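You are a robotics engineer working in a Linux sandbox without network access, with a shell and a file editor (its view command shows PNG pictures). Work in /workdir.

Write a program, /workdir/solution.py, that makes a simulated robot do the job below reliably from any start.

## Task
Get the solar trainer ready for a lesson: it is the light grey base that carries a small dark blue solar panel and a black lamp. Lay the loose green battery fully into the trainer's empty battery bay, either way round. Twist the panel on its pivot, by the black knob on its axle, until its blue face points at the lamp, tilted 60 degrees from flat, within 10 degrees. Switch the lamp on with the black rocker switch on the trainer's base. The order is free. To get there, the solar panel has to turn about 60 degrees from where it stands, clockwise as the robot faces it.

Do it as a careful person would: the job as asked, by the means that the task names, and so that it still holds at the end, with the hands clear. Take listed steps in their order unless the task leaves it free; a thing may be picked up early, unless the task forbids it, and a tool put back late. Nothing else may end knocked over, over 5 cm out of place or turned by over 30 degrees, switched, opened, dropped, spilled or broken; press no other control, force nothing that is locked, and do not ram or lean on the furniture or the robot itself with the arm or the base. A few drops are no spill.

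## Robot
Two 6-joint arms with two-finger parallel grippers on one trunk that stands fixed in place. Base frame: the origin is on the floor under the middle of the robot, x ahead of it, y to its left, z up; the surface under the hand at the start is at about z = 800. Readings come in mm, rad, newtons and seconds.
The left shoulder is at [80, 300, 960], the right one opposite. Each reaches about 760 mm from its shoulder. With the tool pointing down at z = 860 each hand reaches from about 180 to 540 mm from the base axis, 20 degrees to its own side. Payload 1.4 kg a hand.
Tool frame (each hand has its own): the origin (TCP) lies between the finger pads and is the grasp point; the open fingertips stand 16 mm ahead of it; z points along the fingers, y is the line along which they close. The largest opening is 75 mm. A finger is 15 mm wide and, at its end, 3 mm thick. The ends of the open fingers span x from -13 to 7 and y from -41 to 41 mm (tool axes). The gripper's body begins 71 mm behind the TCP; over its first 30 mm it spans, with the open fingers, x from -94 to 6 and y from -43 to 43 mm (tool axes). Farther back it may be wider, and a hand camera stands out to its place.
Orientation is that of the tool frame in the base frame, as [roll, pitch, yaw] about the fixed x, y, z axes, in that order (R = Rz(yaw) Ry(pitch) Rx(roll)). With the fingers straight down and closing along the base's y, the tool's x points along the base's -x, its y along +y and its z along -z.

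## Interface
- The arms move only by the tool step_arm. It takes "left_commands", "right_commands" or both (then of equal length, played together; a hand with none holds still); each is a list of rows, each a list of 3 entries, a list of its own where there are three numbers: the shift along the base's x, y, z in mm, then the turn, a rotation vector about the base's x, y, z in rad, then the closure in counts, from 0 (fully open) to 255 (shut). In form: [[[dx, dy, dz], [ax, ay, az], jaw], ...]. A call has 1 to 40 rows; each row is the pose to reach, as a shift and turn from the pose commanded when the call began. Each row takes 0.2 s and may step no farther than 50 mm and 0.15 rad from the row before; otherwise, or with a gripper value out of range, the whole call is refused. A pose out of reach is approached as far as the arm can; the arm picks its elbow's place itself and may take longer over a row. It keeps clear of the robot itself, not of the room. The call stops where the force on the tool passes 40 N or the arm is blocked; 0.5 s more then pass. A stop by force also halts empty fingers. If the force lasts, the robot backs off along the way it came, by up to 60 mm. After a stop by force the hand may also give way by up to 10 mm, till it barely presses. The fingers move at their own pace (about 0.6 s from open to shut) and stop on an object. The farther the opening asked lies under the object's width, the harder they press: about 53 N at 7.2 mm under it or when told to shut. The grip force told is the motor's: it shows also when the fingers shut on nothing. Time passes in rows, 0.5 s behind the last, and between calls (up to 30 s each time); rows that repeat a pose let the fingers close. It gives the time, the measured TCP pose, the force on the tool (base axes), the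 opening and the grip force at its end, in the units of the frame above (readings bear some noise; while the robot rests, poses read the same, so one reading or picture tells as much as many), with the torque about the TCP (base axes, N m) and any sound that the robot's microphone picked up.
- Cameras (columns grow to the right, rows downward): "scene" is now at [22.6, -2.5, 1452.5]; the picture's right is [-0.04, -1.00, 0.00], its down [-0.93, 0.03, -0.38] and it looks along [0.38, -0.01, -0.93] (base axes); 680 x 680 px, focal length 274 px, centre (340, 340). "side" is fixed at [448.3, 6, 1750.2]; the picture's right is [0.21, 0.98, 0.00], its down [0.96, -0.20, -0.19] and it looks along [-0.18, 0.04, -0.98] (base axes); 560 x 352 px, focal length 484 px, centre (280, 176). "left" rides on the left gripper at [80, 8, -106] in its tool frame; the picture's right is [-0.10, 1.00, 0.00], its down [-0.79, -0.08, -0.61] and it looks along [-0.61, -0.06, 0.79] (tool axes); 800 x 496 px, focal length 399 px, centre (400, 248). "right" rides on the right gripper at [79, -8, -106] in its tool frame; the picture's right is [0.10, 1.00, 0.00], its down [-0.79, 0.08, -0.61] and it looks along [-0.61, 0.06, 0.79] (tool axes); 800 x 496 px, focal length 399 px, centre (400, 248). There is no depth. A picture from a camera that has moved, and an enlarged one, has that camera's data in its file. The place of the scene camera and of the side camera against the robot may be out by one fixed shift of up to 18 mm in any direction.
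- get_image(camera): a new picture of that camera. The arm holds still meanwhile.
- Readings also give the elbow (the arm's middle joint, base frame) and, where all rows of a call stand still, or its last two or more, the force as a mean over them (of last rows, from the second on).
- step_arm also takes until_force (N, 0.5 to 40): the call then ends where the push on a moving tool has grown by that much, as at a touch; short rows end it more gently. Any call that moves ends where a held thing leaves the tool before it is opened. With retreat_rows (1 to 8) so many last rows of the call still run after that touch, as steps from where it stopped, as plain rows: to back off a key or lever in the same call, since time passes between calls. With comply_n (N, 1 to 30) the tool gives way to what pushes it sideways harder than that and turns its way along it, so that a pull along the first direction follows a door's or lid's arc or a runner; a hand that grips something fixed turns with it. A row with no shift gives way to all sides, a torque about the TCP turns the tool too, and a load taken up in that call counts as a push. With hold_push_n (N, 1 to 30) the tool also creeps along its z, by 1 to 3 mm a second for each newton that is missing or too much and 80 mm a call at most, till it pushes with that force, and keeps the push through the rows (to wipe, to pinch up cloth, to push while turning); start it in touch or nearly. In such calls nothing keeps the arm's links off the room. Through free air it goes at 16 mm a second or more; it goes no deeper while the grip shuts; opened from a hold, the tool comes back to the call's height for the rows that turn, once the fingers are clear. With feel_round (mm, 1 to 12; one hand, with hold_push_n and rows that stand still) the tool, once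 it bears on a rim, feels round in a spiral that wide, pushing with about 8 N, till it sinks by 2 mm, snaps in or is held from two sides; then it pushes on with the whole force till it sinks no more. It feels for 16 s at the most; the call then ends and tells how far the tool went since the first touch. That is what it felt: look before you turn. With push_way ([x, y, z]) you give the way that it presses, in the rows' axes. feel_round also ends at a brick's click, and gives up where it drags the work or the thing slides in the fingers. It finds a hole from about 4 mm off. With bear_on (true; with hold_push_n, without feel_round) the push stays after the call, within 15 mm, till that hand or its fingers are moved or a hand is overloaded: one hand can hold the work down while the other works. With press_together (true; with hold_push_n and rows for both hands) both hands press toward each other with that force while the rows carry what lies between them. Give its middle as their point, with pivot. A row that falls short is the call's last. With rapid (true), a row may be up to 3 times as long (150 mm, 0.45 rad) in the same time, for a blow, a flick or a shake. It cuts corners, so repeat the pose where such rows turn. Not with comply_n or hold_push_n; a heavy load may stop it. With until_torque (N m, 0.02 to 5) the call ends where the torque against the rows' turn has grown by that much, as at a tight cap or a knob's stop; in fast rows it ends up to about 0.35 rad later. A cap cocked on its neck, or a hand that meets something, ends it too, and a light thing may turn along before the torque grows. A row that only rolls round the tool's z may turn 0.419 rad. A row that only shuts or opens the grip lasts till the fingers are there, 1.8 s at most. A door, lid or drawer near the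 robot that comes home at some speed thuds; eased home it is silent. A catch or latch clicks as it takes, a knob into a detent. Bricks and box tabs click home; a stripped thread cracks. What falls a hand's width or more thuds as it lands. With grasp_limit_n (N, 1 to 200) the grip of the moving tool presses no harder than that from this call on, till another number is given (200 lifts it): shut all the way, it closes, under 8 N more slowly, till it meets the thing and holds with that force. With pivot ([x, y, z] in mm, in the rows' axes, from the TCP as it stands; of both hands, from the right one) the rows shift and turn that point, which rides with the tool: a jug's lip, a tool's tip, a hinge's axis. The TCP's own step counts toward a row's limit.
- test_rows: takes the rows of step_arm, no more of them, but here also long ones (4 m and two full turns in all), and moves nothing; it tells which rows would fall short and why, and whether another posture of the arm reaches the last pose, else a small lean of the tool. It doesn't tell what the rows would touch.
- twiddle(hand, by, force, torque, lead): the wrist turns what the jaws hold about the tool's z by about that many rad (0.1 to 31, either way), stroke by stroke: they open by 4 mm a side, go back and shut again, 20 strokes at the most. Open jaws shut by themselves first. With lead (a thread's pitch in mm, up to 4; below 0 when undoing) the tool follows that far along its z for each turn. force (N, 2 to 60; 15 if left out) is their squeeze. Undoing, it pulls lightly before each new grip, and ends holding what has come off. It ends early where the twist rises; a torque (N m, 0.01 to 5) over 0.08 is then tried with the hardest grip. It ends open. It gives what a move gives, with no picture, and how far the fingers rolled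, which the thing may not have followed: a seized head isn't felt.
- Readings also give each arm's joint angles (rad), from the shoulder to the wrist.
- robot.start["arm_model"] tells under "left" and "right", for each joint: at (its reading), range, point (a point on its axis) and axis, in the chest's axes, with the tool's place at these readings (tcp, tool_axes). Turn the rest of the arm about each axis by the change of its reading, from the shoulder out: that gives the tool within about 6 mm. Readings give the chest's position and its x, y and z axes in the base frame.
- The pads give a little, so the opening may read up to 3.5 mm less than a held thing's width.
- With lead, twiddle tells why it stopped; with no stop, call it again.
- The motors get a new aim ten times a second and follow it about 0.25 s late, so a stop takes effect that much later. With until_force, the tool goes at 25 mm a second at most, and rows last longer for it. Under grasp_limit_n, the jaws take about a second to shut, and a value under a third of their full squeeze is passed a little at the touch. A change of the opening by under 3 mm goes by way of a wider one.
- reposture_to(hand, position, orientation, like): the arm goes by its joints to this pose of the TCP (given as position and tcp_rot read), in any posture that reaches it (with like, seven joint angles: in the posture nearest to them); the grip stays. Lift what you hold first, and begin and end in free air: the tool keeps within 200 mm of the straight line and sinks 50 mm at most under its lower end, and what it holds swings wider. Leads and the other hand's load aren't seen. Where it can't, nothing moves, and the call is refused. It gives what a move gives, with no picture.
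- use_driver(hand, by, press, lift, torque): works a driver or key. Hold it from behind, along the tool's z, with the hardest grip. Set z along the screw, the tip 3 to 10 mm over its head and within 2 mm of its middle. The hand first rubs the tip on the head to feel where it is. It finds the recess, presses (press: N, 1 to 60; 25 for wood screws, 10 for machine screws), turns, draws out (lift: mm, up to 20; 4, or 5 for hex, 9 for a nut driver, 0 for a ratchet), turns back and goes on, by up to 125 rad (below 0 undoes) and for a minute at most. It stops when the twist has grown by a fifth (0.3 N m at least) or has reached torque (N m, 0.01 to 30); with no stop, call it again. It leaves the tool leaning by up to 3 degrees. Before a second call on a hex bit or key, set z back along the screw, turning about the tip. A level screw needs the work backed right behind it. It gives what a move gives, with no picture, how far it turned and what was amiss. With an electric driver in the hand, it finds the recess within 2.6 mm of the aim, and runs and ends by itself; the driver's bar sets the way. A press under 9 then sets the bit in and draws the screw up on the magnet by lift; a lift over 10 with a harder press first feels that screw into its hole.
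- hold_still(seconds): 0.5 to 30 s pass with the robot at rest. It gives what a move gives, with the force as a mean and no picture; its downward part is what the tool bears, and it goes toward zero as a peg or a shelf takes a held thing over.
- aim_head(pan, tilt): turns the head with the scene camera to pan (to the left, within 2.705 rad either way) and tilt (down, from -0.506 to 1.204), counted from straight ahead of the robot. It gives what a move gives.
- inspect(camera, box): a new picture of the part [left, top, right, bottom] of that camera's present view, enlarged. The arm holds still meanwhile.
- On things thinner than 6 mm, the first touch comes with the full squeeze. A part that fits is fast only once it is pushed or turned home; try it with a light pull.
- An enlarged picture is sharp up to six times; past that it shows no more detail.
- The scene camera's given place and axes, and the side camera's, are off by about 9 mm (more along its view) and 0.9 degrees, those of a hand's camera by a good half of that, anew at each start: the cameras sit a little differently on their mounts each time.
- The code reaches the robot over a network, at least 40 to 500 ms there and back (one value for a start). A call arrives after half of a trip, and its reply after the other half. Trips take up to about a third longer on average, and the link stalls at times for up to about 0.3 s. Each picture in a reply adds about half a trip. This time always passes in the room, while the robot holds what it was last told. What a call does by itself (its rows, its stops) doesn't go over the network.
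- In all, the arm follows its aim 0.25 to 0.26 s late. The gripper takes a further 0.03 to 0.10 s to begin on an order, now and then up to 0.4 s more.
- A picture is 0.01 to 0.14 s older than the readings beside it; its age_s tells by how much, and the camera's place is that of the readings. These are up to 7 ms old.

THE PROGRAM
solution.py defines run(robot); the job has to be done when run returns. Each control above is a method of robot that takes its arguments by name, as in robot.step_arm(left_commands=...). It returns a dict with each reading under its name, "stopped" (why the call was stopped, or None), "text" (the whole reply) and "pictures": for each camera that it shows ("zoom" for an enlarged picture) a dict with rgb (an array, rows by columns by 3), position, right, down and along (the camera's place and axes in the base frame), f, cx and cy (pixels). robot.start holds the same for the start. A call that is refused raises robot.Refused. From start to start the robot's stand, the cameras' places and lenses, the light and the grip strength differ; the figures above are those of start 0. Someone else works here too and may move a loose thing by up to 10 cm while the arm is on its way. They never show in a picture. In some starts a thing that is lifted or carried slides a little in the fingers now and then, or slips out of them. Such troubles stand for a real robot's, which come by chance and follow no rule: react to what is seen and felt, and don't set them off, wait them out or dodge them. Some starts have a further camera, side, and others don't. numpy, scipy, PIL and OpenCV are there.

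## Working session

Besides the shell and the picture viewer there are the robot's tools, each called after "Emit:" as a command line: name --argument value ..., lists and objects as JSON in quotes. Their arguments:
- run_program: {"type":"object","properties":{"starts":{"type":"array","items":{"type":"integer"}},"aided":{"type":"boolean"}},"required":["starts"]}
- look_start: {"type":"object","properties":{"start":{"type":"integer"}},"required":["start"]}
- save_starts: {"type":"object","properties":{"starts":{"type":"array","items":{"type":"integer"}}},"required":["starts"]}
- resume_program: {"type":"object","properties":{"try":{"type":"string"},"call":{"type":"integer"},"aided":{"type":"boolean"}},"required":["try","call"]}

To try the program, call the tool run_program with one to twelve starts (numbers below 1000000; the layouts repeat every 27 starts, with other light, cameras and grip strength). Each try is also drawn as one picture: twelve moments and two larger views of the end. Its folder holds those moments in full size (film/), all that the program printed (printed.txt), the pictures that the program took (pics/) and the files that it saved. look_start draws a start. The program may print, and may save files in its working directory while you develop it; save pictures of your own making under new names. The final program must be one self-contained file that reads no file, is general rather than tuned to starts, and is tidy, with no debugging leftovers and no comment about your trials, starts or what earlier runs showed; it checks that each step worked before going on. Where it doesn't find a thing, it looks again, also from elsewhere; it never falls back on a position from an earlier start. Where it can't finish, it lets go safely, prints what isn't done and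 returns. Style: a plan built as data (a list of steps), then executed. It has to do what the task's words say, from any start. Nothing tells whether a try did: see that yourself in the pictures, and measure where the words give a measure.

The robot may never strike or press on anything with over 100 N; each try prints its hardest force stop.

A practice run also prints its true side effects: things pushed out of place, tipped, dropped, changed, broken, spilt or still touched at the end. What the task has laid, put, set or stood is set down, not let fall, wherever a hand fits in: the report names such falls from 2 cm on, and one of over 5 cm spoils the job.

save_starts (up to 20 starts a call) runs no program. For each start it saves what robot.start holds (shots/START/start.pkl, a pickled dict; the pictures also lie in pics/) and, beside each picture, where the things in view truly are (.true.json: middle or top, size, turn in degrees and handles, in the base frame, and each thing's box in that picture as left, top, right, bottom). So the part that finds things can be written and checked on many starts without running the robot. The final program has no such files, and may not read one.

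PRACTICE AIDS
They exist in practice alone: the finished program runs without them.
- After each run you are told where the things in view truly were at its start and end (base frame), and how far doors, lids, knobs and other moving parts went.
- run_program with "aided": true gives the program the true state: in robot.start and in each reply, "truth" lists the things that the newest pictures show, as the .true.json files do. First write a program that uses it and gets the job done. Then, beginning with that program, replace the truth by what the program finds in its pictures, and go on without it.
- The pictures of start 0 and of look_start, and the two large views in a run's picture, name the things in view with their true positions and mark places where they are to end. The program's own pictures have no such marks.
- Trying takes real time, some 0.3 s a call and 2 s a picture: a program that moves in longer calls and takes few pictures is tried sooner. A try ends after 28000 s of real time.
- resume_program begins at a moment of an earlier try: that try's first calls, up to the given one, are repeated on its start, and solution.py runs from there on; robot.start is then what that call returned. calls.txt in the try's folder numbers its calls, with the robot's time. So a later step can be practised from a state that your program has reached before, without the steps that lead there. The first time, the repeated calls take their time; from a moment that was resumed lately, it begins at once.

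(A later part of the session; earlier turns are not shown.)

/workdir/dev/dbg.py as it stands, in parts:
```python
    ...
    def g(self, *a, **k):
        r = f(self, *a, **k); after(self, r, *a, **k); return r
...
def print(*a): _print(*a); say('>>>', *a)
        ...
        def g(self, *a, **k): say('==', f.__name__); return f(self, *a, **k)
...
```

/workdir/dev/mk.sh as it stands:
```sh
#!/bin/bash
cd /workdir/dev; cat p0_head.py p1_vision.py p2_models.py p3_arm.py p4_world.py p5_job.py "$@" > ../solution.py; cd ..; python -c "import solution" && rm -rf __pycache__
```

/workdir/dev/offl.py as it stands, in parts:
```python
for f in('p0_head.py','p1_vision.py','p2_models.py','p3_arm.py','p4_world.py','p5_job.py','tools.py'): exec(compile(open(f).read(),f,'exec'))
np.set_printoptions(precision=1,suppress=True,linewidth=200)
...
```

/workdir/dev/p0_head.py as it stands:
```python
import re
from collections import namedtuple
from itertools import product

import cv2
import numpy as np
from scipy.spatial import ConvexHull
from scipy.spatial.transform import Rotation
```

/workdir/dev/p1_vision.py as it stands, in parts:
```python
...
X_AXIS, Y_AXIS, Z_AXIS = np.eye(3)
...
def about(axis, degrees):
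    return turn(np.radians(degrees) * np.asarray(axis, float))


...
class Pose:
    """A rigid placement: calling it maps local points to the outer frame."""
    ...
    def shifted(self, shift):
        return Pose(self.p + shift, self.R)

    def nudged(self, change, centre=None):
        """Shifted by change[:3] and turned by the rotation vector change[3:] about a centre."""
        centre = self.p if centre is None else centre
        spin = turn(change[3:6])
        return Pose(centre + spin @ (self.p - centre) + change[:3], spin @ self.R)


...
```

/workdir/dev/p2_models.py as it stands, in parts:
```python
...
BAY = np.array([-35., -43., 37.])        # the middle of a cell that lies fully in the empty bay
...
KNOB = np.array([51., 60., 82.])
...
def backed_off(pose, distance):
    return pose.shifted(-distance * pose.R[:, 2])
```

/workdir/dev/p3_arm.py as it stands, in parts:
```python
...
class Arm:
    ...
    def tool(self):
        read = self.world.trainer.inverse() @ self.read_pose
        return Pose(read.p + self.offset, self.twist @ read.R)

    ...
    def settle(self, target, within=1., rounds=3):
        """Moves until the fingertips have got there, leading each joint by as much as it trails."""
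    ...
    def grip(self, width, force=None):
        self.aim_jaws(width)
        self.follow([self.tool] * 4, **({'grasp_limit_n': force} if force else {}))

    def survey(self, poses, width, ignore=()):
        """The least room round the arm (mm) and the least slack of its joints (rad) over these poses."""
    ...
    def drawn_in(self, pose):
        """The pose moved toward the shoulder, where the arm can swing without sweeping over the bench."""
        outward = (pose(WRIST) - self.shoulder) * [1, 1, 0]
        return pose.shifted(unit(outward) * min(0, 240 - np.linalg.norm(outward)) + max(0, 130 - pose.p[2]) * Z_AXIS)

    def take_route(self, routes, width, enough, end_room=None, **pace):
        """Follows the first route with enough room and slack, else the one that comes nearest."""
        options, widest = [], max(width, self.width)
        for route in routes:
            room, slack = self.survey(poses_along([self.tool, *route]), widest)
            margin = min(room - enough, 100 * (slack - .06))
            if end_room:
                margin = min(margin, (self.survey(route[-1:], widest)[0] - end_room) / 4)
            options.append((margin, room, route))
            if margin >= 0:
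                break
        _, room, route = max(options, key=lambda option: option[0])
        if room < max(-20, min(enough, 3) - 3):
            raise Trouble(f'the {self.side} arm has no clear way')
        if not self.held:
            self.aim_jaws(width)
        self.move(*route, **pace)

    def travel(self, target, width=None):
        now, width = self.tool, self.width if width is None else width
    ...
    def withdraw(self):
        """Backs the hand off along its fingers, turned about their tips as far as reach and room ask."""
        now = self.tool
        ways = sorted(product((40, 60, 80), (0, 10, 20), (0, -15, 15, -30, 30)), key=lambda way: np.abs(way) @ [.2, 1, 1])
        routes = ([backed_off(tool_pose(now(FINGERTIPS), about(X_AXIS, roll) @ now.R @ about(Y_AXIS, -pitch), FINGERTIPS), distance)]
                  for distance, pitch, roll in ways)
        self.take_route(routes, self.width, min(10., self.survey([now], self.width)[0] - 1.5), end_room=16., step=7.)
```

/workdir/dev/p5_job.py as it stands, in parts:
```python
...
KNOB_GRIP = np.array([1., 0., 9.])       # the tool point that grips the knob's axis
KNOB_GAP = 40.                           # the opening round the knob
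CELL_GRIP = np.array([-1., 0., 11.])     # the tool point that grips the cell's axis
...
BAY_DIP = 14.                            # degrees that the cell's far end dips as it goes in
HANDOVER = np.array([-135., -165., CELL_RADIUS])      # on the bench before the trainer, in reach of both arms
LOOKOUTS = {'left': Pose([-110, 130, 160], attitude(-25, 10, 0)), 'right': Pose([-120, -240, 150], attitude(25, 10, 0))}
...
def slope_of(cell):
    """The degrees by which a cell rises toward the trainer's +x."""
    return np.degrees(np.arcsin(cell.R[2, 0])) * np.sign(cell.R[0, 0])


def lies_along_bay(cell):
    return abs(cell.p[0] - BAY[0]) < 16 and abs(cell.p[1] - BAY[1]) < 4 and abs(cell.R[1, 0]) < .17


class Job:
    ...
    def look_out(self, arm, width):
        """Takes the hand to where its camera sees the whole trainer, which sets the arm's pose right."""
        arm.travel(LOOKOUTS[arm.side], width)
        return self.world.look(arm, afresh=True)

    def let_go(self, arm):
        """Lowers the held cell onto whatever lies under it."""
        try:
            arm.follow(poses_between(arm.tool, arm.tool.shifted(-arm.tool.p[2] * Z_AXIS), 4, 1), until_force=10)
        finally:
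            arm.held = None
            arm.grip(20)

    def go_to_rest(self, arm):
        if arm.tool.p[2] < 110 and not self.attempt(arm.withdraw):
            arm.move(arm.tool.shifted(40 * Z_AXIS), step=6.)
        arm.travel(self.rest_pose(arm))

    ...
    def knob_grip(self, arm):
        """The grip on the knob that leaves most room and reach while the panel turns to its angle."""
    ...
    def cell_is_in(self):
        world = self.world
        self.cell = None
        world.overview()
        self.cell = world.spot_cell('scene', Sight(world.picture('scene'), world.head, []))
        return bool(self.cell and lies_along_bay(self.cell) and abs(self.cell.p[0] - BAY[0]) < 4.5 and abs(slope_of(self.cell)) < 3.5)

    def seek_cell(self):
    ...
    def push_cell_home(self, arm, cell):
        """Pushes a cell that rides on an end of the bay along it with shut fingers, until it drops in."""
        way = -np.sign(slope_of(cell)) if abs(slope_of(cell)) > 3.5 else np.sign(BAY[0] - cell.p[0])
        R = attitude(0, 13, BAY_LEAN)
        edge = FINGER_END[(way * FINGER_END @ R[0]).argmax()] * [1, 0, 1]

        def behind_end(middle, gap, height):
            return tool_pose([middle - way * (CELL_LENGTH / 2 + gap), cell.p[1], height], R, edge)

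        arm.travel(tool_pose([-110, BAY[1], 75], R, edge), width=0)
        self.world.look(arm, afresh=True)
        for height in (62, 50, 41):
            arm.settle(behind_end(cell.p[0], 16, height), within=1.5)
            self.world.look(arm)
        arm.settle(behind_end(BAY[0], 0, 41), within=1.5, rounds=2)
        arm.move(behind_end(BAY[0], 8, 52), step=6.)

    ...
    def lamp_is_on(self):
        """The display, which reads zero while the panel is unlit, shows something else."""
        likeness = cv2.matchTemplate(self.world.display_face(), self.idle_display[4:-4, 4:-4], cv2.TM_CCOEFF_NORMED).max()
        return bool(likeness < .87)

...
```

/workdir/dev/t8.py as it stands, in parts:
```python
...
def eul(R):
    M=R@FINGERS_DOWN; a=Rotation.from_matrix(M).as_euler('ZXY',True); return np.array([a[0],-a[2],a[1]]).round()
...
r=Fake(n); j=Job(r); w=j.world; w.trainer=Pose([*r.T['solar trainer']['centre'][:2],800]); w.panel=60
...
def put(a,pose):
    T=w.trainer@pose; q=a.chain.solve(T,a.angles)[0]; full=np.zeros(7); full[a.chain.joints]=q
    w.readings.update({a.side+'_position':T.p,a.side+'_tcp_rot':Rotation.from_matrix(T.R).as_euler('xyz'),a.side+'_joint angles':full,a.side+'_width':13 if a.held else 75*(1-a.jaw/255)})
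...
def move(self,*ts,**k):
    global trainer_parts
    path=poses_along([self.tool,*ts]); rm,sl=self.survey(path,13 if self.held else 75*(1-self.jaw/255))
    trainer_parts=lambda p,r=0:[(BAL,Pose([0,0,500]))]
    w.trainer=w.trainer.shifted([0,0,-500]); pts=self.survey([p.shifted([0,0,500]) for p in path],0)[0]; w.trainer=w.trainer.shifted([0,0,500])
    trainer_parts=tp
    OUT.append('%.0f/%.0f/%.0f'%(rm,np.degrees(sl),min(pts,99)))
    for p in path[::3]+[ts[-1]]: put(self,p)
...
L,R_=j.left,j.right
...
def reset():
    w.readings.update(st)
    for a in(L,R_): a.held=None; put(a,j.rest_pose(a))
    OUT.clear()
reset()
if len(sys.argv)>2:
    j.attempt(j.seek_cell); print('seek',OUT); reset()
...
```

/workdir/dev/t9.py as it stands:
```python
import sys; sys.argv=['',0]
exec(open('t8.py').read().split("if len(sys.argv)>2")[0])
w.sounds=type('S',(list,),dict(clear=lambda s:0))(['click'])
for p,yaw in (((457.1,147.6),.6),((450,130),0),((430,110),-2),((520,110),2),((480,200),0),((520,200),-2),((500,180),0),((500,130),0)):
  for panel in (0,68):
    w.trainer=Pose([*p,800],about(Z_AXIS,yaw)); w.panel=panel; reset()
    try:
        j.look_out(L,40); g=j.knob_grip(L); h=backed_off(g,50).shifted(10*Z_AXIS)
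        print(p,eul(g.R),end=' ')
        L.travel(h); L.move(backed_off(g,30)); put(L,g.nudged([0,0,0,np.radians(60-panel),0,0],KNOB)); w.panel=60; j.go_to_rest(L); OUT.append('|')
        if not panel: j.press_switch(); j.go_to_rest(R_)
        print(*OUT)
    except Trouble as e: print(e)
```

```bash
cd /workdir/dev; sed -n 10,100p ../runs/011_start6/log.txt | cut -c1-150
```

```text
[9 9s] display likeness 1.000
[9 9s] == clear_hands
[10 9s] cam 0.95/770 [-0.  0.  0.] [-0. -0.  0.] panel 0.0
[10 9s] panel 0.2 0.0
[10 9s] >>> twist panel: the left arm has no clear way
[10 9s] == clear_hands
[11 9s] cam 0.96/780 [-0.  -0.1  0.1] [0. 0. 0.] panel 0.2
[11 9s] panel 0.2 0.0
[11 9s] >>> twist panel: the left arm has no clear way
[11 9s] == clear_hands
[12 9s] cam 0.95/775 [ 0.  -0.1  0. ] [0. 0. 0.] panel 0.2
[12 9s] panel 0.2 0.0
[12 9s] >>> twist panel: the left arm has no clear way
[12 9s] == clear_hands
[13 9s] cam 0.95/775 [-0.  0. -0.] [-0. -0. -0.] panel 0.2
[13 9s] panel 0.2 0.0
[14 9s] cam 0.95/778 [ 0. -0.  0.] [0. 0. 0.] panel 0.2
[16 9s] cell 0.54/77 [-105.3 -260.5    7. ] yaw 179.4 tilt 0.1 true [-115. -260.    7.] -90.0 90
[16 9s] cell 0.89/127 [-115.4 -260.3    7. ] yaw -0.5 tilt 0.3 true [-115. -260.    7.] -90.0 90
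[17 25s]    l 28 [  65.7 -475.  -109.5] tip [-118.7 -262.6   49.4] F -3 5 0 w 28.5
[18 25s] cam 0.89/245 [ 4.9 16.5 -2.7] [-0.8  0.3  1.1] panel 0.2
[19 25s] cell 0.93/130 [-115.4 -260.     6. ] yaw -0.2 tilt 0.9 true [-115. -260.    7.] -90.0 90
[20 29s]    l 8 [ -4.  -17.7 -23.1] tip [-116.6 -261.7   22.6] F -2 7 0 w 28.5
[21 31s]    l 4 [3.7 0.7 4.4] tip [-113.9 -262.7   24. ] F 0 -1 0 w 28.5
[21 31s] settled, off [ 1.  -2.7  0.9] [-0.4 -0.2 -0. ]
[22 31s] cell 0.94/128 [-117.7 -260.5    8. ] yaw -0.4 tilt 0.1 true [-115. -260.    7.] -90.0 90
[23 34s]    l 7 [ -6.5   1.4 -17. ] tip [-118.2 -260.2   13. ] F -1 2 1 w 28.5
[24 35s]    l 4 [ 1.  -0.3  1.2] tip [-118.8 -259.3   11.6] F -3 6 0 w 28.5
[24 35s] settled, off [-1.6  1.3 -2.5] [ 0.3  0.3 -0.2]
[25 35s] cell 0.66/90 [-118.4 -260.7    8.2] yaw -0.4 tilt -0.1 true [-115. -260.    7.] -90.0 90
[26 38s]    l 5 [-0.3 -1.8 -7.4] tip [-118.1 -262.2    8.8] F -1 2 2 w 28.5
[27 39s]    l 4 [1.1 0.9 2.6] tip [-117.5 -262.     8.9] F -2 2 0 w 28.5
[27 39s] settled, off [ 0.4 -1.3  1.6] [-0.3 -0.1 -0. ]
[28 42s]    l 4 [0. 0. 0.] tip [-117.6 -262.2    8.8] F -2 2 2 w 12.7
[28 42s] grip (0,) 12.7 29.8 tip [-118.5 -262.2    8.4]
[29 44s]    l 8 [-1.2 -1.9 25.2] tip [-119.9 -260.4   20.2] F 2 -3 0 w 12.7
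[29 44s] settled, off [-2.3  1.8 -8.7] [ 0.8  0.5 -0.2]
[30 44s] cell 0.85/58 [-120.5 -260.6   19.4] yaw -0.2 tilt -0.4 true [-117. -259.   18.] -90.0 90
[30 44s] == put_cell_in_bay
[31 50s]    l 23 [ -9.1 220.9  35.4] tip [-127.5  -45.    61.7] F 2 -3 -1 w 12.7
[32 50s] cam 0.91/219 [-0.7 -3.8  3.8] [ 0.4 -0.2  0.8] panel 0.2
[33 50s] cell 0.86/57 [-127.7  -47.4   64.9] yaw 1.6 tilt -12.2 true [-128.  -47.   65.] -88.0 77
[34 53s]    l 5 [ 3.4  3.  -5.1] tip [-128.   -42.3   61.5] F -3 1 -1 w 12.7
[35 55s]    l 4 [ 3.1 -1.3 -3.3] tip [-125.8  -43.2   57.2] F -3 2 1 w 12.7
[35 55s] settled, off [-1.1 -0.7 -1. ] [-0.2  0.1 -0.1]
[36 55s] cam 0.89/193 [0.2 1.4 0.5] [-0.1  0.  -0.1] panel 0.2
[37 55s] cell 0.83/55 [-125.8  -42.6   56.9] yaw -0.1 tilt -13.3 true [-126.  -42.   57.] -90.0 76
[38 60s]    l 18 [86.1  0.3  0.6] tip [-37.8 -43.8  59.6] F -4 1 -1 w 12.7
[38 60s] settled, off [ 0.1 -1.2  1.4] [-0.2  0.1 -0.1]
[39 60s] cam 0.92/314 [0.1 1.3 0.6] [-0.1  0.2 -0.1] panel 0.2
[40 60s] cell 0.87/59 [-39.4 -43.1  60. ] yaw -0.5 tilt -15.1 true [-38. -43.  59.] -90.0 75
[41 64s]    l 5 [ 1.3 -2.6 -6.6] tip [-33.6 -45.3  54.5] F 2 0 1 w 12.7
[42 66s]    l 5 [-2.2  4.4 -4.9] tip [-36.3 -42.6  49.4] F 2 -1 0 w 12.7
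[42 66s] settled, off [ 0.3  0.1 -1.1] [ 0.  -0.1 -0. ]
[43 66s] cam 0.78/253 [0.7 1.4 0.1] [-0.2  0.   0.1] panel 0.2
[44 66s] cell 0.85/58 [-36.6 -41.6  49.2] yaw -0.1 tilt -13.3 true [-36. -42.  49.] -90.0 77
[45 70s]    l 5 [-3.2 -3.4 -9.5] tip [-37.4 -43.5  44.5] F 0 1 1 w 12.7
[45 70s] settled, off [-0.5 -0.9 -0.1] [ 0.  -0.1 -0.2]
[46 70s] cam 0.70/196 [ 0.7  0.5 -0.2] [ 0.  0. -0.] panel 0.2
[47 70s] cell 0.88/60 [-37.9 -43.3  44. ] yaw -0.2 tilt -13.4 true [-37. -44.  43.] -90.0 77
[48 74s]    l 5 [6.5 0.7 2.3] tip [-35.  -42.5  43.7] F -5 1 0 w 12.7
[49 75s]    l 4 [5.4 0.6 1.4] tip [-31.  -41.8  43.6] F -4 1 0 w 12.7
[49 75s] settled, off [-0.1  0.9 -1. ] [0.  0.2 0.1]
[50 75s] cam 0.73/212 [-1.  -0.9  0.2] [-0.1  0.  -0.3] panel 0.2
[51 75s] cell 0.87/59 [-33.4 -43.6  43.6] yaw -0.2 tilt -13.8 true [-32. -44.  43.] -90.0 77
[52 79s]    l 4 [0. 0. 0.] tip [-28.3 -44.9  46.1] F -1 -1 1 w 19.9
[52 79s] grip (20,) 19.9 0.0 tip [-29.3 -45.   45.9]
[52 79s] == clear_hands
[53 82s]    l 12 [-15.   16.6  55.7] tip [-45.3 -27.1  90.8] F 0 -1 -2 w 19.9
[54 88s]    l 21 [-138.2  236.9   63.1] tip [-179.7  211.5  158.3] F 1 -2 -2 w 19.9
[55 88s] cam 0.95/773 [ 0.   0.  -0.1] [ 0. -0. -0.] panel 0.2
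[57 88s] cell 0.64/89 [-23.2 -45.1  37. ] yaw -179.5 tilt 1.3 true [-33. -44.  37.] -90.0 90
[57 88s] cell 0.95/133 [-33.5 -45.1  37. ] yaw -0.1 tilt 1.0 true [-33. -44.  37.] -90.0 90
[58 88s] cam 0.95/777 [ 0.  -0.   0.1] [0. 0. 0.] panel 0.2
[59 88s] display likeness 0.999
[60 97s]    r 25 [207.7 325.3 -62.4] tip [   1.5 -201.6   80.8] F -6 -2 -1 w 0.0
[61 97s] cam 0.98/210 [14.  14.   1.8] [-2.9  2.7 -0.1] panel 0.2
[62 101s]    r 15 [28.1 62.4 -0.1] tip [  40.8 -124.7   71.4] F 3 2 0 w 0.0
[63 103s]    r 5 [-0.4 -0.8  6.3] tip [  39.2 -124.2   73.6] F 3 3 -2 w 0.0
[64 104s]    r 4 [ 0.3 -1.5  2.8] tip [  38.  -126.8   74.8] F 0 0 -2 w 0.0
[64 104s] settled, off [-1.5 -1.1 -1.6] [0.  0.3 0.1]
[65 104s] cam 0.97/207 [ 2.   3.2 -6.7] [0.4 0.6 0.1] panel 0.2
[66 107s]    r 7 [  6.4  14.5 -18. ] tip [  48.1 -108.6   62.1] F -4 -3 1 w 0.0
[67 109s]    r 5 [-1.2 -3.8 -6.7] tip [  48.2 -110.2   59.8] F 0 0 1 w 0.0
[68 111s]    r 5 [-4.6  0.2 -5.2] tip [  44.5 -110.8   54.5] F -3 -2 1 w 0.0
[68 111s] settled, off [-1.2 -0.  -0.8] [-0.1  0.4  0.1]
[69 111s] cam 0.98/215 [ 1.  -1.8  0.2] [-0.  -0.3 -0.3] panel 0.2
[70 113s]    r 5 [-1.2  4.1 -5.1] tip [  46.3 -110.3   50.4] F 0 0 2 w 0.0
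[71 115s]    r 4 [ 0.9 -2.6  1.4] tip [  47.1 -111.7   50.2] F 0 -1 0 w 0.0
[72 116s]    r 4 [-2.2  1.6 -1.6] tip [  44.8 -111.    48. ] F 0 -1 1 w 0.0
[72 116s] settled, off [-0.8 -0.2 -1.3] [-0.   0.2 -0.1]
```

```bash
cd /workdir/dev; grep -n -A14 'grip (40' ../runs/011_start6/log.txt | cut -c1-150; for d in ../runs/01[012]*; do echo $d; grep -A3 'grip (40' $d/log.txt | grep -E 'grip|  l ' | head -3| cut -c1-110; grep -E 'panel [0-9.]+ [0-9.]+$' $d/log.txt | tr '\n' ' '; echo; done
```

```text
144:[107 180s] grip (40,) 39.7 0.1 tip [56.4 61.5 79.4]
145-[107 180s] == clear_hands
146-[108 184s]    l 12 [-17.3 -31.2  50.6] tip [ 41.3  30.2 133.3] F 1 -1 0 w 39.7
147-[109 190s]    l 22 [-224.2  186.6   21.4] tip [-178.7  213.9  153.5] F 2 -1 0 w 39.7
148-[110 190s] cam 0.79/640 [-0.2 -0.3 -0.1] [ 0. -0.  0.] panel 60.2
149-[110 190s] panel 67.7 67.5
150-[111 196s]    l 22 [ 232.2 -102.9   -5.9] tip [ 49.2 101.7 154.5] F -6 -1 -2 w 39.7
151-[112 196s] cam 0.73/220 [-0.5  2.3  2.8] [-0.1  0.1 -0.3] panel 67.7
152-[113 201s]    l 13 [  7.  -24.8 -52.2] tip [ 57.1  79.  109.6] F 0 0 2 w 39.7
153-[114 202s]    l 4 [-2.4  1.1  1.2] tip [ 53.6  79.3 104.3] F 2 0 1 w 39.7
154-[115 204s]    l 4 [0.4 1.8 4.9] tip [ 51.8  79.8 105.8] F -3 0 -2 w 39.7
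155-[115 204s] settled, off [-2.4  0.  -1.4] [-0.1  0.9 -0.1]
156-[116 204s] cam 0.70/197 [ 1.8 -1.7 -0.5] [0.  0.5 0.1] panel 67.7
157-[117 207s]    l 7 [  1.8 -12.6 -14. ] tip [54.9 67.2 89.7] F 4 1 -1 w 39.7
158-[118 209s]    l 4 [1.6 1.8 2.3] tip [57.4 69.  88.7] F 7 0 0 w 39.7
--
173:[129 227s] grip (40,) 40.0 0.1 tip [52.3 56.9 82.2]
174-[129 227s] == clear_hands
175-[130 231s]    l 15 [-6.  62.2 49.9] tip [ 46.4 119.1 130.5] F -7 -3 -1 w 40.0
176-[131 236s]    l 24 [-230.5   83.5   27. ] tip [-179.1  214.   152.4] F 3 2 1 w 40.0
177-[132 236s] cam 0.79/639 [ 0.2 -0.2 -0. ] [0. 0. 0.] panel 60.1
178-[132 236s] panel 56.8 56.6
179-[133 236s] cam 0.97/792 [-0.4  0.4  0.3] [-0. -0. -0.] panel 56.8
180-[133 236s] panel 56.7 56.6
181-[134 236s] cam 0.98/796 [-0.1  0.1  0.2] [-0.  0. -0.] panel 56.7
182-[136 236s] cell 0.64/89 [-23.1 -45.   37. ] yaw -179.5 tilt 1.3 true [-33. -45.  37.] -90.0 90
183-[136 236s] cell 0.96/135 [-33.3 -45.1  37. ] yaw 0.0 tilt 0.7 true [-33. -45.  37.] -90.0 90
184-[137 236s] cam 0.98/794 [-0.  0.  0.] [-0.  0. -0.] panel 56.7
185-[138 236s] display likeness 0.681
186-[138 236s] >>> Done: the panel faces the lamp at 60 degrees; the green battery lies in its bay; the lamp is on
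../runs/010_start0
[27 44s] grip (40,) 39.7 0.1 tip [55.2 63.6 78.4]
[28 48s]    l 12 [-18.6 -22.2  53.1] tip [ 38.8  45.5 124.4] F 3 -1 -1 w 39.7
[29 53s]    l 22 [-218.9  192.5   29.9] tip [-181.2  232.2  156.9] F -1 -1 -2 w 39.7
[10 8s] panel 0.0 0.0 [30 53s] panel 60.2 60.0 [101 163s] panel 60.3 60.0 
../runs/010_start2
[26 40s] grip (40,) 40.3 0.1 tip [55.  61.7 82.9]
[27 43s]    l 9 [-7.1 21.3 33.7] tip [ 48.   80.4 114.9] F 6 -1 0 w 40.3
[28 48s]    l 24 [-293.4  141.9   39.7] tip [-246.6  223.4  160.2] F -1 -1 -2 w 40.3
[10 8s] panel 0.1 0.0 [29 48s] panel 60.6 60.4 [97 150s] panel 60.6 60.4 
../runs/010_start3
[25 38s] grip (40,) 39.4 0.0 tip [53.1 62.1 83.9]
[26 42s]    l 12 [-4.8 13.9 58.6] tip [ 49.   72.4 134.6] F 2 -1 -1 w 39.4
[27 47s]    l 21 [-232.8  155.3   18.6] tip [-182.8  228.2  161.4] F 3 1 1 w 39.4
[10 8s] panel 0.1 0.0 [28 47s] panel 59.2 59.1 [100 156s] panel 59.2 59.1 
../runs/011_start4
[28 50s] grip (40,) 40.0 0.0 tip [56.1 62.3 80.3]
[29 54s]    l 12 [-23.3 -28.8  47.8] tip [ 33.5  38.2 121.8] F 6 -3 0 w 40.0
[30 60s]    l 24 [-258.1  139.6   33.5] tip [-221.8  172.5  162.7] F 0 -1 0 w 40.0
[10 9s] panel 0.3 0.0 [31 60s] panel 59.3 59.3 [102 187s] panel 59.3 59.3 
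../runs/011_start5
[32 61s] grip (40,) 39.8 0.3 tip [60.4 59.4 79.8]
[33 65s]    l 12 [-25.2 -20.6  50.8] tip [ 36.1  37.8 133.6] F -4 3 -2 w 39.6
[34 70s]    l 23 [-260.5  197.3   21.6] tip [-229.5  231.9  149.2] F -1 0 -1 w 39.6
[10 9s] panel 0.1 0.0 [14 25s] panel 0.1 0.0 [35 70s] panel 59.9 59.7 [118 195s] panel 59.9 59.7 
../runs/011_start6
[107 180s] grip (40,) 39.7 0.1 tip [56.4 61.5 79.4]
[108 184s]    l 12 [-17.3 -31.2  50.6] tip [ 41.3  30.2 133.3] F 1 -1 0 w 39.7
[109 190s]    l 22 [-224.2  186.6   21.4] tip [-178.7  213.9  153.5] F 2 -1 0 w 39.7
[10 9s] panel 0.2 0.0 [11 9s] panel 0.2 0.0 [12 9s] panel 0.2 0.0 [13 9s] panel 0.2 0.0 [83 137s] panel 0.2 0.0 [89 137s] panel 0.2 0.0 [110 190s] panel 67.7 67.5 [132 236s] panel 56.8 56.6 [133 236s] panel 56.7 56.6 
../runs/011_start7
[28 47s] grip (40,) 39.7 0.1 tip [58.  60.8 78.6]
[29 51s]    l 15 [-24.6  -6.2  75.9] tip [ 35.2  57.  140.6] F 1 1 -1 w 39.7
[30 55s]    l 20 [-267.   114.    13.2] tip [-229.6  169.5  164.3] F 2 -1 2 w 39.7
[10 8s] panel 0.1 0.0 [31 55s] panel 60.5 60.3 [104 169s] panel 60.5 60.3 
../runs/011_start8
[28 46s] grip (40,) 39.9 0.1 tip [56.4 60.1 79. ]
[29 50s]    l 15 [-20.4  17.3  75.4] tip [ 37.2  75.2 147.2] F -2 0 -1 w 39.9
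[30 55s]    l 21 [-270.6  145.5    6.6] tip [-231.6  224.8  162.3] F 2 0 0 w 39.9
[10 8s] panel 0.1 0.0 [31 55s] panel 60.6 60.5 [100 158s] panel 60.7 60.5 
../runs/011_start9
[29 44s] grip (40,) 39.9 0.1 tip [60.1 60.5 80.5]
[30 48s]    l 15 [-8.6 18.4 77.8] tip [ 50.5  73.8 160.8] F 1 -1 0 w 39.9
[31 53s]    l 21 [-215.1  171.7   -7.4] tip [-164.7  245.4  155.3] F 3 0 1 w 39.9
[10 8s] panel 0.1 0.0 [32 53s] panel 59.8 59.6 [102 153s] panel 59.8 59.6 
../runs/012_start10
[31 47s] grip (40.0,) 39.6 0.0 tip [53.9 62.6 75.8]
[32 51s]    l 15 [-17.5  17.2  76.6] tip [ 36.5  75.4 147.3] F -1 -1 -1 w 39.6
[33 55s]    l 20 [-247.2   87.7    6.3] tip [-207.4  168.5  157.9] F 2 0 2 w 39.6
[10 8s] panel 0.3 0.0 [34 55s] panel 59.5 59.5 [121 190s] panel 59.5 59.5 
../runs/012_start11
[30 52s] grip (40.0,) 39.5 0.0 tip [61.9 57.9 78.3]
[31 55s]    l 15 [-30.2  -7.1  73.7] tip [ 34.2  47.3 136.9] F 2 0 -1 w 39.5
[32 61s]    l 22 [-252.4  184.9   17.3] tip [-218.7  227.5  160.8] F 3 0 0 w 39.5
[10 9s] panel 0.1 0.0 [33 61s] panel 61.4 61.2 [117 217s] panel 61.4 61.2 
../runs/012_start12
[30 53s] grip (40.0,) 40.2 0.1 tip [57.2 61.8 79.4]
[31 57s]    l 12 [-21.6 -29.3  48.3] tip [ 35.5  32.7 115.4] F 0 2 -2 w 40.2
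[32 62s]    l 22 [-209.1  191.1   39.8] tip [-175.   216.2  159.8] F -1 -1 -2 w 40.2
[10 10s] panel 0.2 0.0 [33 62s] panel 66.1 66.0 [54 107s] panel 60.2 60.2 [187 340s] panel 60.3 60.2 
```

```bash
cd /workdir/dev; cat > t12.py <<'EOF'
import sys; sys.argv=['',0]
exec(open('t8.py').read().split("if len(sys.argv)>2")[0])
for p,yaw in (((447.9,141.7),-.3),((457.1,147.6),.6),((450,130),0),((430,110),-2),((520,110),2),((480,200),0),((520,200),-2),((500,180),0),((500,130),0)):
  for panel in (0,68):
    w.trainer=Pose([*p,800],about(Z_AXIS,yaw)); w.panel=panel; reset()
    j.look_out(L,40); g=j.knob_grip(L); h=backed_off(g,50).shifted(10*Z_AXIS)
    L.travel(h); L.move(backed_off(g,30)); e=g.nudged([0,0,0,np.radians(60-panel),0,0],KNOB); put(L,e); w.panel=60
    print(p,eul(e.R),end=' ')
    for wd in (40,52):
      print(' '.join('%.0f/%.0f'%(lambda r:(r[0],np.degrees(r[1])))(L.survey([backed_off(e,d)],wd,ignore=('knob',))) for d in (0,12,24,40,60,80)),end=' | ')
    print(np.degrees(L.angles).round())
print(np.degrees(L.chain.limits).round().T)
EOF
python t12.py
```

```text
layout [450. 130. 800.] [630.0, -229.0, 992.0]
(447.9, 141.7) [-0.  6.  4.] 10/11 10/10 10/9 11/6 11/-1 -100/-27 | 10/11 10/10 11/9 11/6 13/-1 -100/-27 | [13. 51. 52. 73. 95. 13.]
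(447.9, 141.7) [-0. 12.  4.] 6/18 6/18 6/17 7/16 10/14 25/11 | 6/18 6/18 7/17 7/16 12/14 28/11 | [14. 43. 65. 61. 97. 13.]
(457.1, 147.6) [-0.  9. 12.] 9/11 9/10 9/8 9/6 16/-1 -100/-23 | 9/11 9/10 9/8 9/6 12/-1 -100/-23 | [ 15.  52.  50.  72. 104.  14.]
(457.1, 147.6) [-0. 15. 12.] 5/18 5/17 5/17 6/15 14/14 27/12 | 5/18 6/17 5/17 5/15 11/14 25/12 | [ 16.  44.  64.  60. 105.  14.]
(450, 130) [-0.  9. 12.] 9/11 9/10 9/8 9/6 16/-2 -100/-24 | 9/11 9/10 9/8 9/6 12/-2 -100/-24 | [ 18.  51.  51.  73. 104.  16.]
(450, 130) [-0. 15. 12.] 5/18 5/17 5/17 6/16 14/14 27/11 | 5/18 6/17 5/17 5/16 11/14 25/11 | [ 18.  44.  65.  61. 106.  15.]
(430, 110) [-0.  6.  4.] 10/13 10/12 10/11 11/8 11/2 -100/-12 | 10/13 10/12 11/11 11/8 13/2 -100/-12 | [18. 48. 56. 71. 95. 15.]
(430, 110) [-0.  9. -4.] 8/19 8/18 9/17 9/16 11/14 28/10 | 8/19 9/18 9/17 9/16 13/14 31/10 | [15. 42. 67. 62. 88. 14.]
(520, 110) [-0. 25. 12.] 2/10 1/10 1/10 2/9 12/9 24/8 | -0/10 1/10 1/10 0/9 8/9 22/8 | [ 19.  53.  49.  57. 109.  15.]
(520, 110) [-0. 25. -4.] -0/16 -1/17 -1/17 -1/17 6/17 22/16 | 3/16 4/17 3/17 3/17 9/17 25/16 | [14. 46. 61. 47. 93. 16.]
(480, 200) [ 0. 12. 20.] 7/11 8/10 9/8 9/7 22/4 -100/-7 | 8/11 8/10 8/8 8/7 18/4 -100/-7 | [ 12.  53.  50.  69. 112.   8.]
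(480, 200) [-0. 15. 12.] 5/16 5/15 5/15 6/14 14/12 27/10 | 5/16 6/15 5/15 5/14 11/12 25/10 | [  9.  46.  60.  60. 104.   6.]
(520, 200) [-0. 21. 12.] 3/12 2/12 3/12 3/12 13/11 26/10 | 2/12 2/12 2/12 2/12 10/11 23/10 | [  9.  51.  53.  56. 104.   2.]
(520, 200) [ 0. 21.  4.] 2/13 2/13 1/13 1/12 7/12 22/11 | 1/13 2/13 1/13 2/12 10/12 25/11 | [ 6. 49. 55. 55. 95.  2.]
(500, 180) [-0. 15.  4.] 4/10 4/10 4/9 5/8 9/6 24/3 | 4/10 4/10 5/9 5/8 11/6 28/3 | [ 8. 52. 49. 65. 96.  7.]
(500, 180) [-0. 21. 12.] 3/17 2/16 3/16 3/16 13/15 26/14 | 2/17 2/16 2/16 2/16 10/15 23/14 | [ 12.  46.  62.  54. 105.   7.]
(500, 130) [-0. 18.  4.] 3/11 3/11 2/10 3/9 8/8 23/6 | 2/11 3/11 3/10 3/9 11/8 27/6 | [14. 51. 51. 61. 98. 12.]
(500, 130) [-0. 25. 12.] 2/18 1/18 1/18 2/17 12/16 24/16 | -0/18 1/18 1/18 0/17 8/16 22/16 | [ 18.  45.  64.  50. 108.  12.]
[[-148.  -88.    2.  -88.    2. -118.]
 [ 173.  118.  175.   88.  178.  118.]]
```

```bash
cd /workdir/dev; python - <<'EOF'
import re
s=open('p5_job.py').read()
s=s.replace("KNOB_GAP = 40.  ","KNOB_GAP = 48.  ")
s=s.replace("""        finally:
            arm.grip(KNOB_GAP)
""","""        finally:
            arm.grip(KNOB_GAP)
            for pose in [backed_off(arm.tool, distance) for distance in (8, 28)]:
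                arm.settle(pose, within=2, rounds=1)
""")
s=s.replace("""HANDOVER = ""","""LEVEL = (-1.8, 4.5)                      # degrees of slope between which the head's view shows a level cell
HANDOVER = """)
s=s.replace("""        return bool(self.cell and lies_along_bay(self.cell) and abs(self.cell.p[0] - BAY[0]) < 4.5 and abs(slope_of(self.cell)) < 3.5)
""","""        return bool(self.cell and lies_along_bay(self.cell) and abs(self.cell.p[0] - BAY[0]) < 4.5 and is_level(self.cell))
""")
s=s.replace("""def lies_along_bay(cell):""","""def is_level(cell):
    return LEVEL[0] < slope_of(cell) < LEVEL[1]


def lies_along_bay(cell):""")
s=s.replace("way = -np.sign(slope_of(cell)) if abs(slope_of(cell)) > 3.5 else np.sign(BAY[0] - cell.p[0])","way = np.sign(BAY[0] - cell.p[0] if is_level(cell) else -slope_of(cell))")
s=s.replace("likeness < .87","likeness < .91")
s=s.replace("if arm.tool.p[2] < 110 and not","if arm.tool.p[2] < 130 and not")
open('p5_job.py','w').write(s)
s=open('p3_arm.py').read()
s=s.replace("max(0, 130 - pose.p[2])","max(0, 150 - pose.p[2])")
s=s.replace("""        self.move(*route, **pace)
""","""        self.move(*route, **pace)
        return route[-1]
""")
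s=s.replace("""        ways = sorted(product((40, 60, 80), (0, 10, 20), (0, -15, 15, -30, 30)), key=lambda way: np.abs(way) @ [.2, 1, 1])""","""        ways = sorted(product((30, 45, 60, 80), (0, 10, 20), (0, -15, 15, -30, 30)), key=lambda way: np.abs(way) @ [.2, 1, 1])""")
s=s.replace("""        self.take_route(routes, self.width, min(10., self.survey([now], self.width)[0] - 1.5), end_room=16., step=7.)
""","""        enough = min(10., self.survey([now], self.width)[0] - 1.5)
        self.settle(self.take_route(routes, self.width, enough, end_room=20., step=7.), within=6, rounds=1)
""")
open('p3_arm.py','w').write(s)
EOF
sed -i 's/j.look_out(L,40)/j.look_out(L,KNOB_GAP)/; s/put(L,g.nudged(\[0,0,0,np.radians(60-panel),0,0\],KNOB)); w.panel=60;/put(L,backed_off(g.nudged([0,0,0,np.radians(60-panel),0,0],KNOB),28)); w.panel=60;/' t9.py; cat offl.py | head -20; ./mk.sh; python t9.py
```

```text
for f in('p0_head.py','p1_vision.py','p2_models.py','p3_arm.py','p4_world.py','p5_job.py','tools.py'): exec(compile(open(f).read(),f,'exec'))
np.set_printoptions(precision=1,suppress=True,linewidth=200)
class Fake:
    Refused=KeyError
    def __init__(s,n):
        s.start=pickle.load(open(f'../shots/{n}/start.pkl','rb'))
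        s.T={t['name']:t for t in json.load(open(f'../shots/{n}/pics/000_scene.true.json'))['things']}
    def aim_head(s,**k): return {}
    def get_image(s,camera): return dict(pictures={camera:s.start['pictures'][camera]})
    def inspect(s,camera,box):
        p=dict(s.start['pictures'][camera]); k=p['rgb'].shape[1]/(box[2]-box[0])
        p['rgb']=cv2.resize(p['rgb'][box[1]:box[3],box[0]:box[2]],None,fx=k,fy=k,interpolation=cv2.INTER_CUBIC)
        p.update(f=p['f']*k,cx=(p['cx']-box[0])*k,cy=(p['cy']-box[1])*k); return dict(pictures=dict(zoom=p))
if __name__=='__main__':
    import time
    for n in range(0,12):
        r=Fake(n); j=Job(r); w=j.world; t=time.time()
        c=w.trainer_candidates(w.picture('scene'))
        for a in w.arms.values(): w.calibrate(a)
        print(n,c[0].p[:2],np.degrees(rotvec_of(c[0].R)[2]).round(),r.T['solar trainer']['centre'][:2],[a.mount and a.mount.p for a in w.arms.values()],round(time.time()-t,1))
layout [450. 130. 800.] [630.0, -229.0, 992.0]
(457.1, 147.6) [ -0.   9. -48.] 56/26/99 16/17/99 9/18/99 8/9/99 23/12/99 20/12/99 | 68/26/97 24/21/51 17/22/43 12/24/50 6/25/56 19/24/57 17/21/43 30/20/44 40/20/44 40/20/33
(457.1, 147.6) [-0. 12.  4.] 42/26/99 12/12/99 7/13/99 7/14/99 23/14/99 23/14/99 |
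(450, 130) [ -0.   9. -48.] 56/26/99 16/19/99 9/21/99 9/4/99 33/4/99 33/4/99 | 68/27/97 24/25/51 17/25/44 12/28/51 6/28/55 19/27/57 17/25/44 30/24/44 40/24/44 40/24/34
(450, 130) [-0. 12.  4.] 42/26/99 12/12/99 7/14/99 7/14/99 23/14/99 23/14/99 |
(430, 110) [ -0.   6. -56.] 56/26/99 11/19/99 11/20/99 11/9/99 22/8/99 22/8/99 | 68/27/97 24/28/51 17/31/43 12/34/50 6/34/53 19/33/54 17/31/43 30/30/44 40/30/44 40/28/34
(430, 110) [0. 9. 4.] 42/26/99 13/9/99 9/13/99 9/12/99 24/12/99 22/12/99 |
(520, 110) [ -0.  21. -64.] 56/23/99 3/23/99 1/27/99 2/10/99 20/10/99 19/10/99 | 68/23/99 24/7/53 17/7/49 12/10/56 6/11/61 19/10/61 17/6/49 27/4/47 40/5/47 40/5/39
(520, 110) [-0. 25.  4.] 42/23/99 9/12/99 2/13/99 2/16/99 31/16/99 26/16/99 |
(480, 200) [ -0.  12. -40.] 56/24/99 22/10/99 8/12/99 7/11/99 27/19/99 19/19/99 | 68/21/96 24/11/49 17/12/39 12/15/46 6/15/53 19/14/53 17/11/39 30/9/42 40/9/42 40/9/32
(480, 200) [-0. 15. 20.] 42/24/99 11/10/99 5/11/99 5/11/99 21/11/99 19/11/99 |
(520, 200) [ -0.  21. -40.] 56/22/99 20/12/99 4/13/99 6/9/99 27/9/99 19/9/99 | 68/17/96 24/-5/49 17/-2/39 12/5/46 6/5/53 19/4/53 17/-5/39 25/4/47 35/12/50 35/12/50
(520, 200) [ 0. 21.  4.] 42/22/99 10/11/99 2/12/99 2/12/99 20/12/99 20/12/99 |
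(500, 180) [  0.  18. -40.] 56/24/99 21/16/99 5/17/99 7/6/99 27/6/99 20/6/99 | 68/21/97 24/8/50 17/8/41 12/12/48 6/12/55 19/12/55 17/7/41 30/6/43 40/6/43 40/6/33
(500, 180) [ 0. 21. 28.] 42/24/99 14/10/99 4/11/99 6/12/99 27/12/99 19/12/99 |
(500, 130) [ -0.  18. -56.] 56/24/99 8/22/99 3/22/99 3/5/99 32/5/99 30/5/99 | 68/24/98 24/14/52 17/14/45 12/17/52 6/18/59 19/17/59 17/14/45 30/13/45 40/13/45 40/13/35
(500, 130) [ 0. 21.  4.] 42/24/99 10/12/99 2/14/99 1/16/99 20/16/99 20/16/99 |
```

```bash
cd /workdir/dev; ./mk.sh dbg.py
```

```text
(no output)
```

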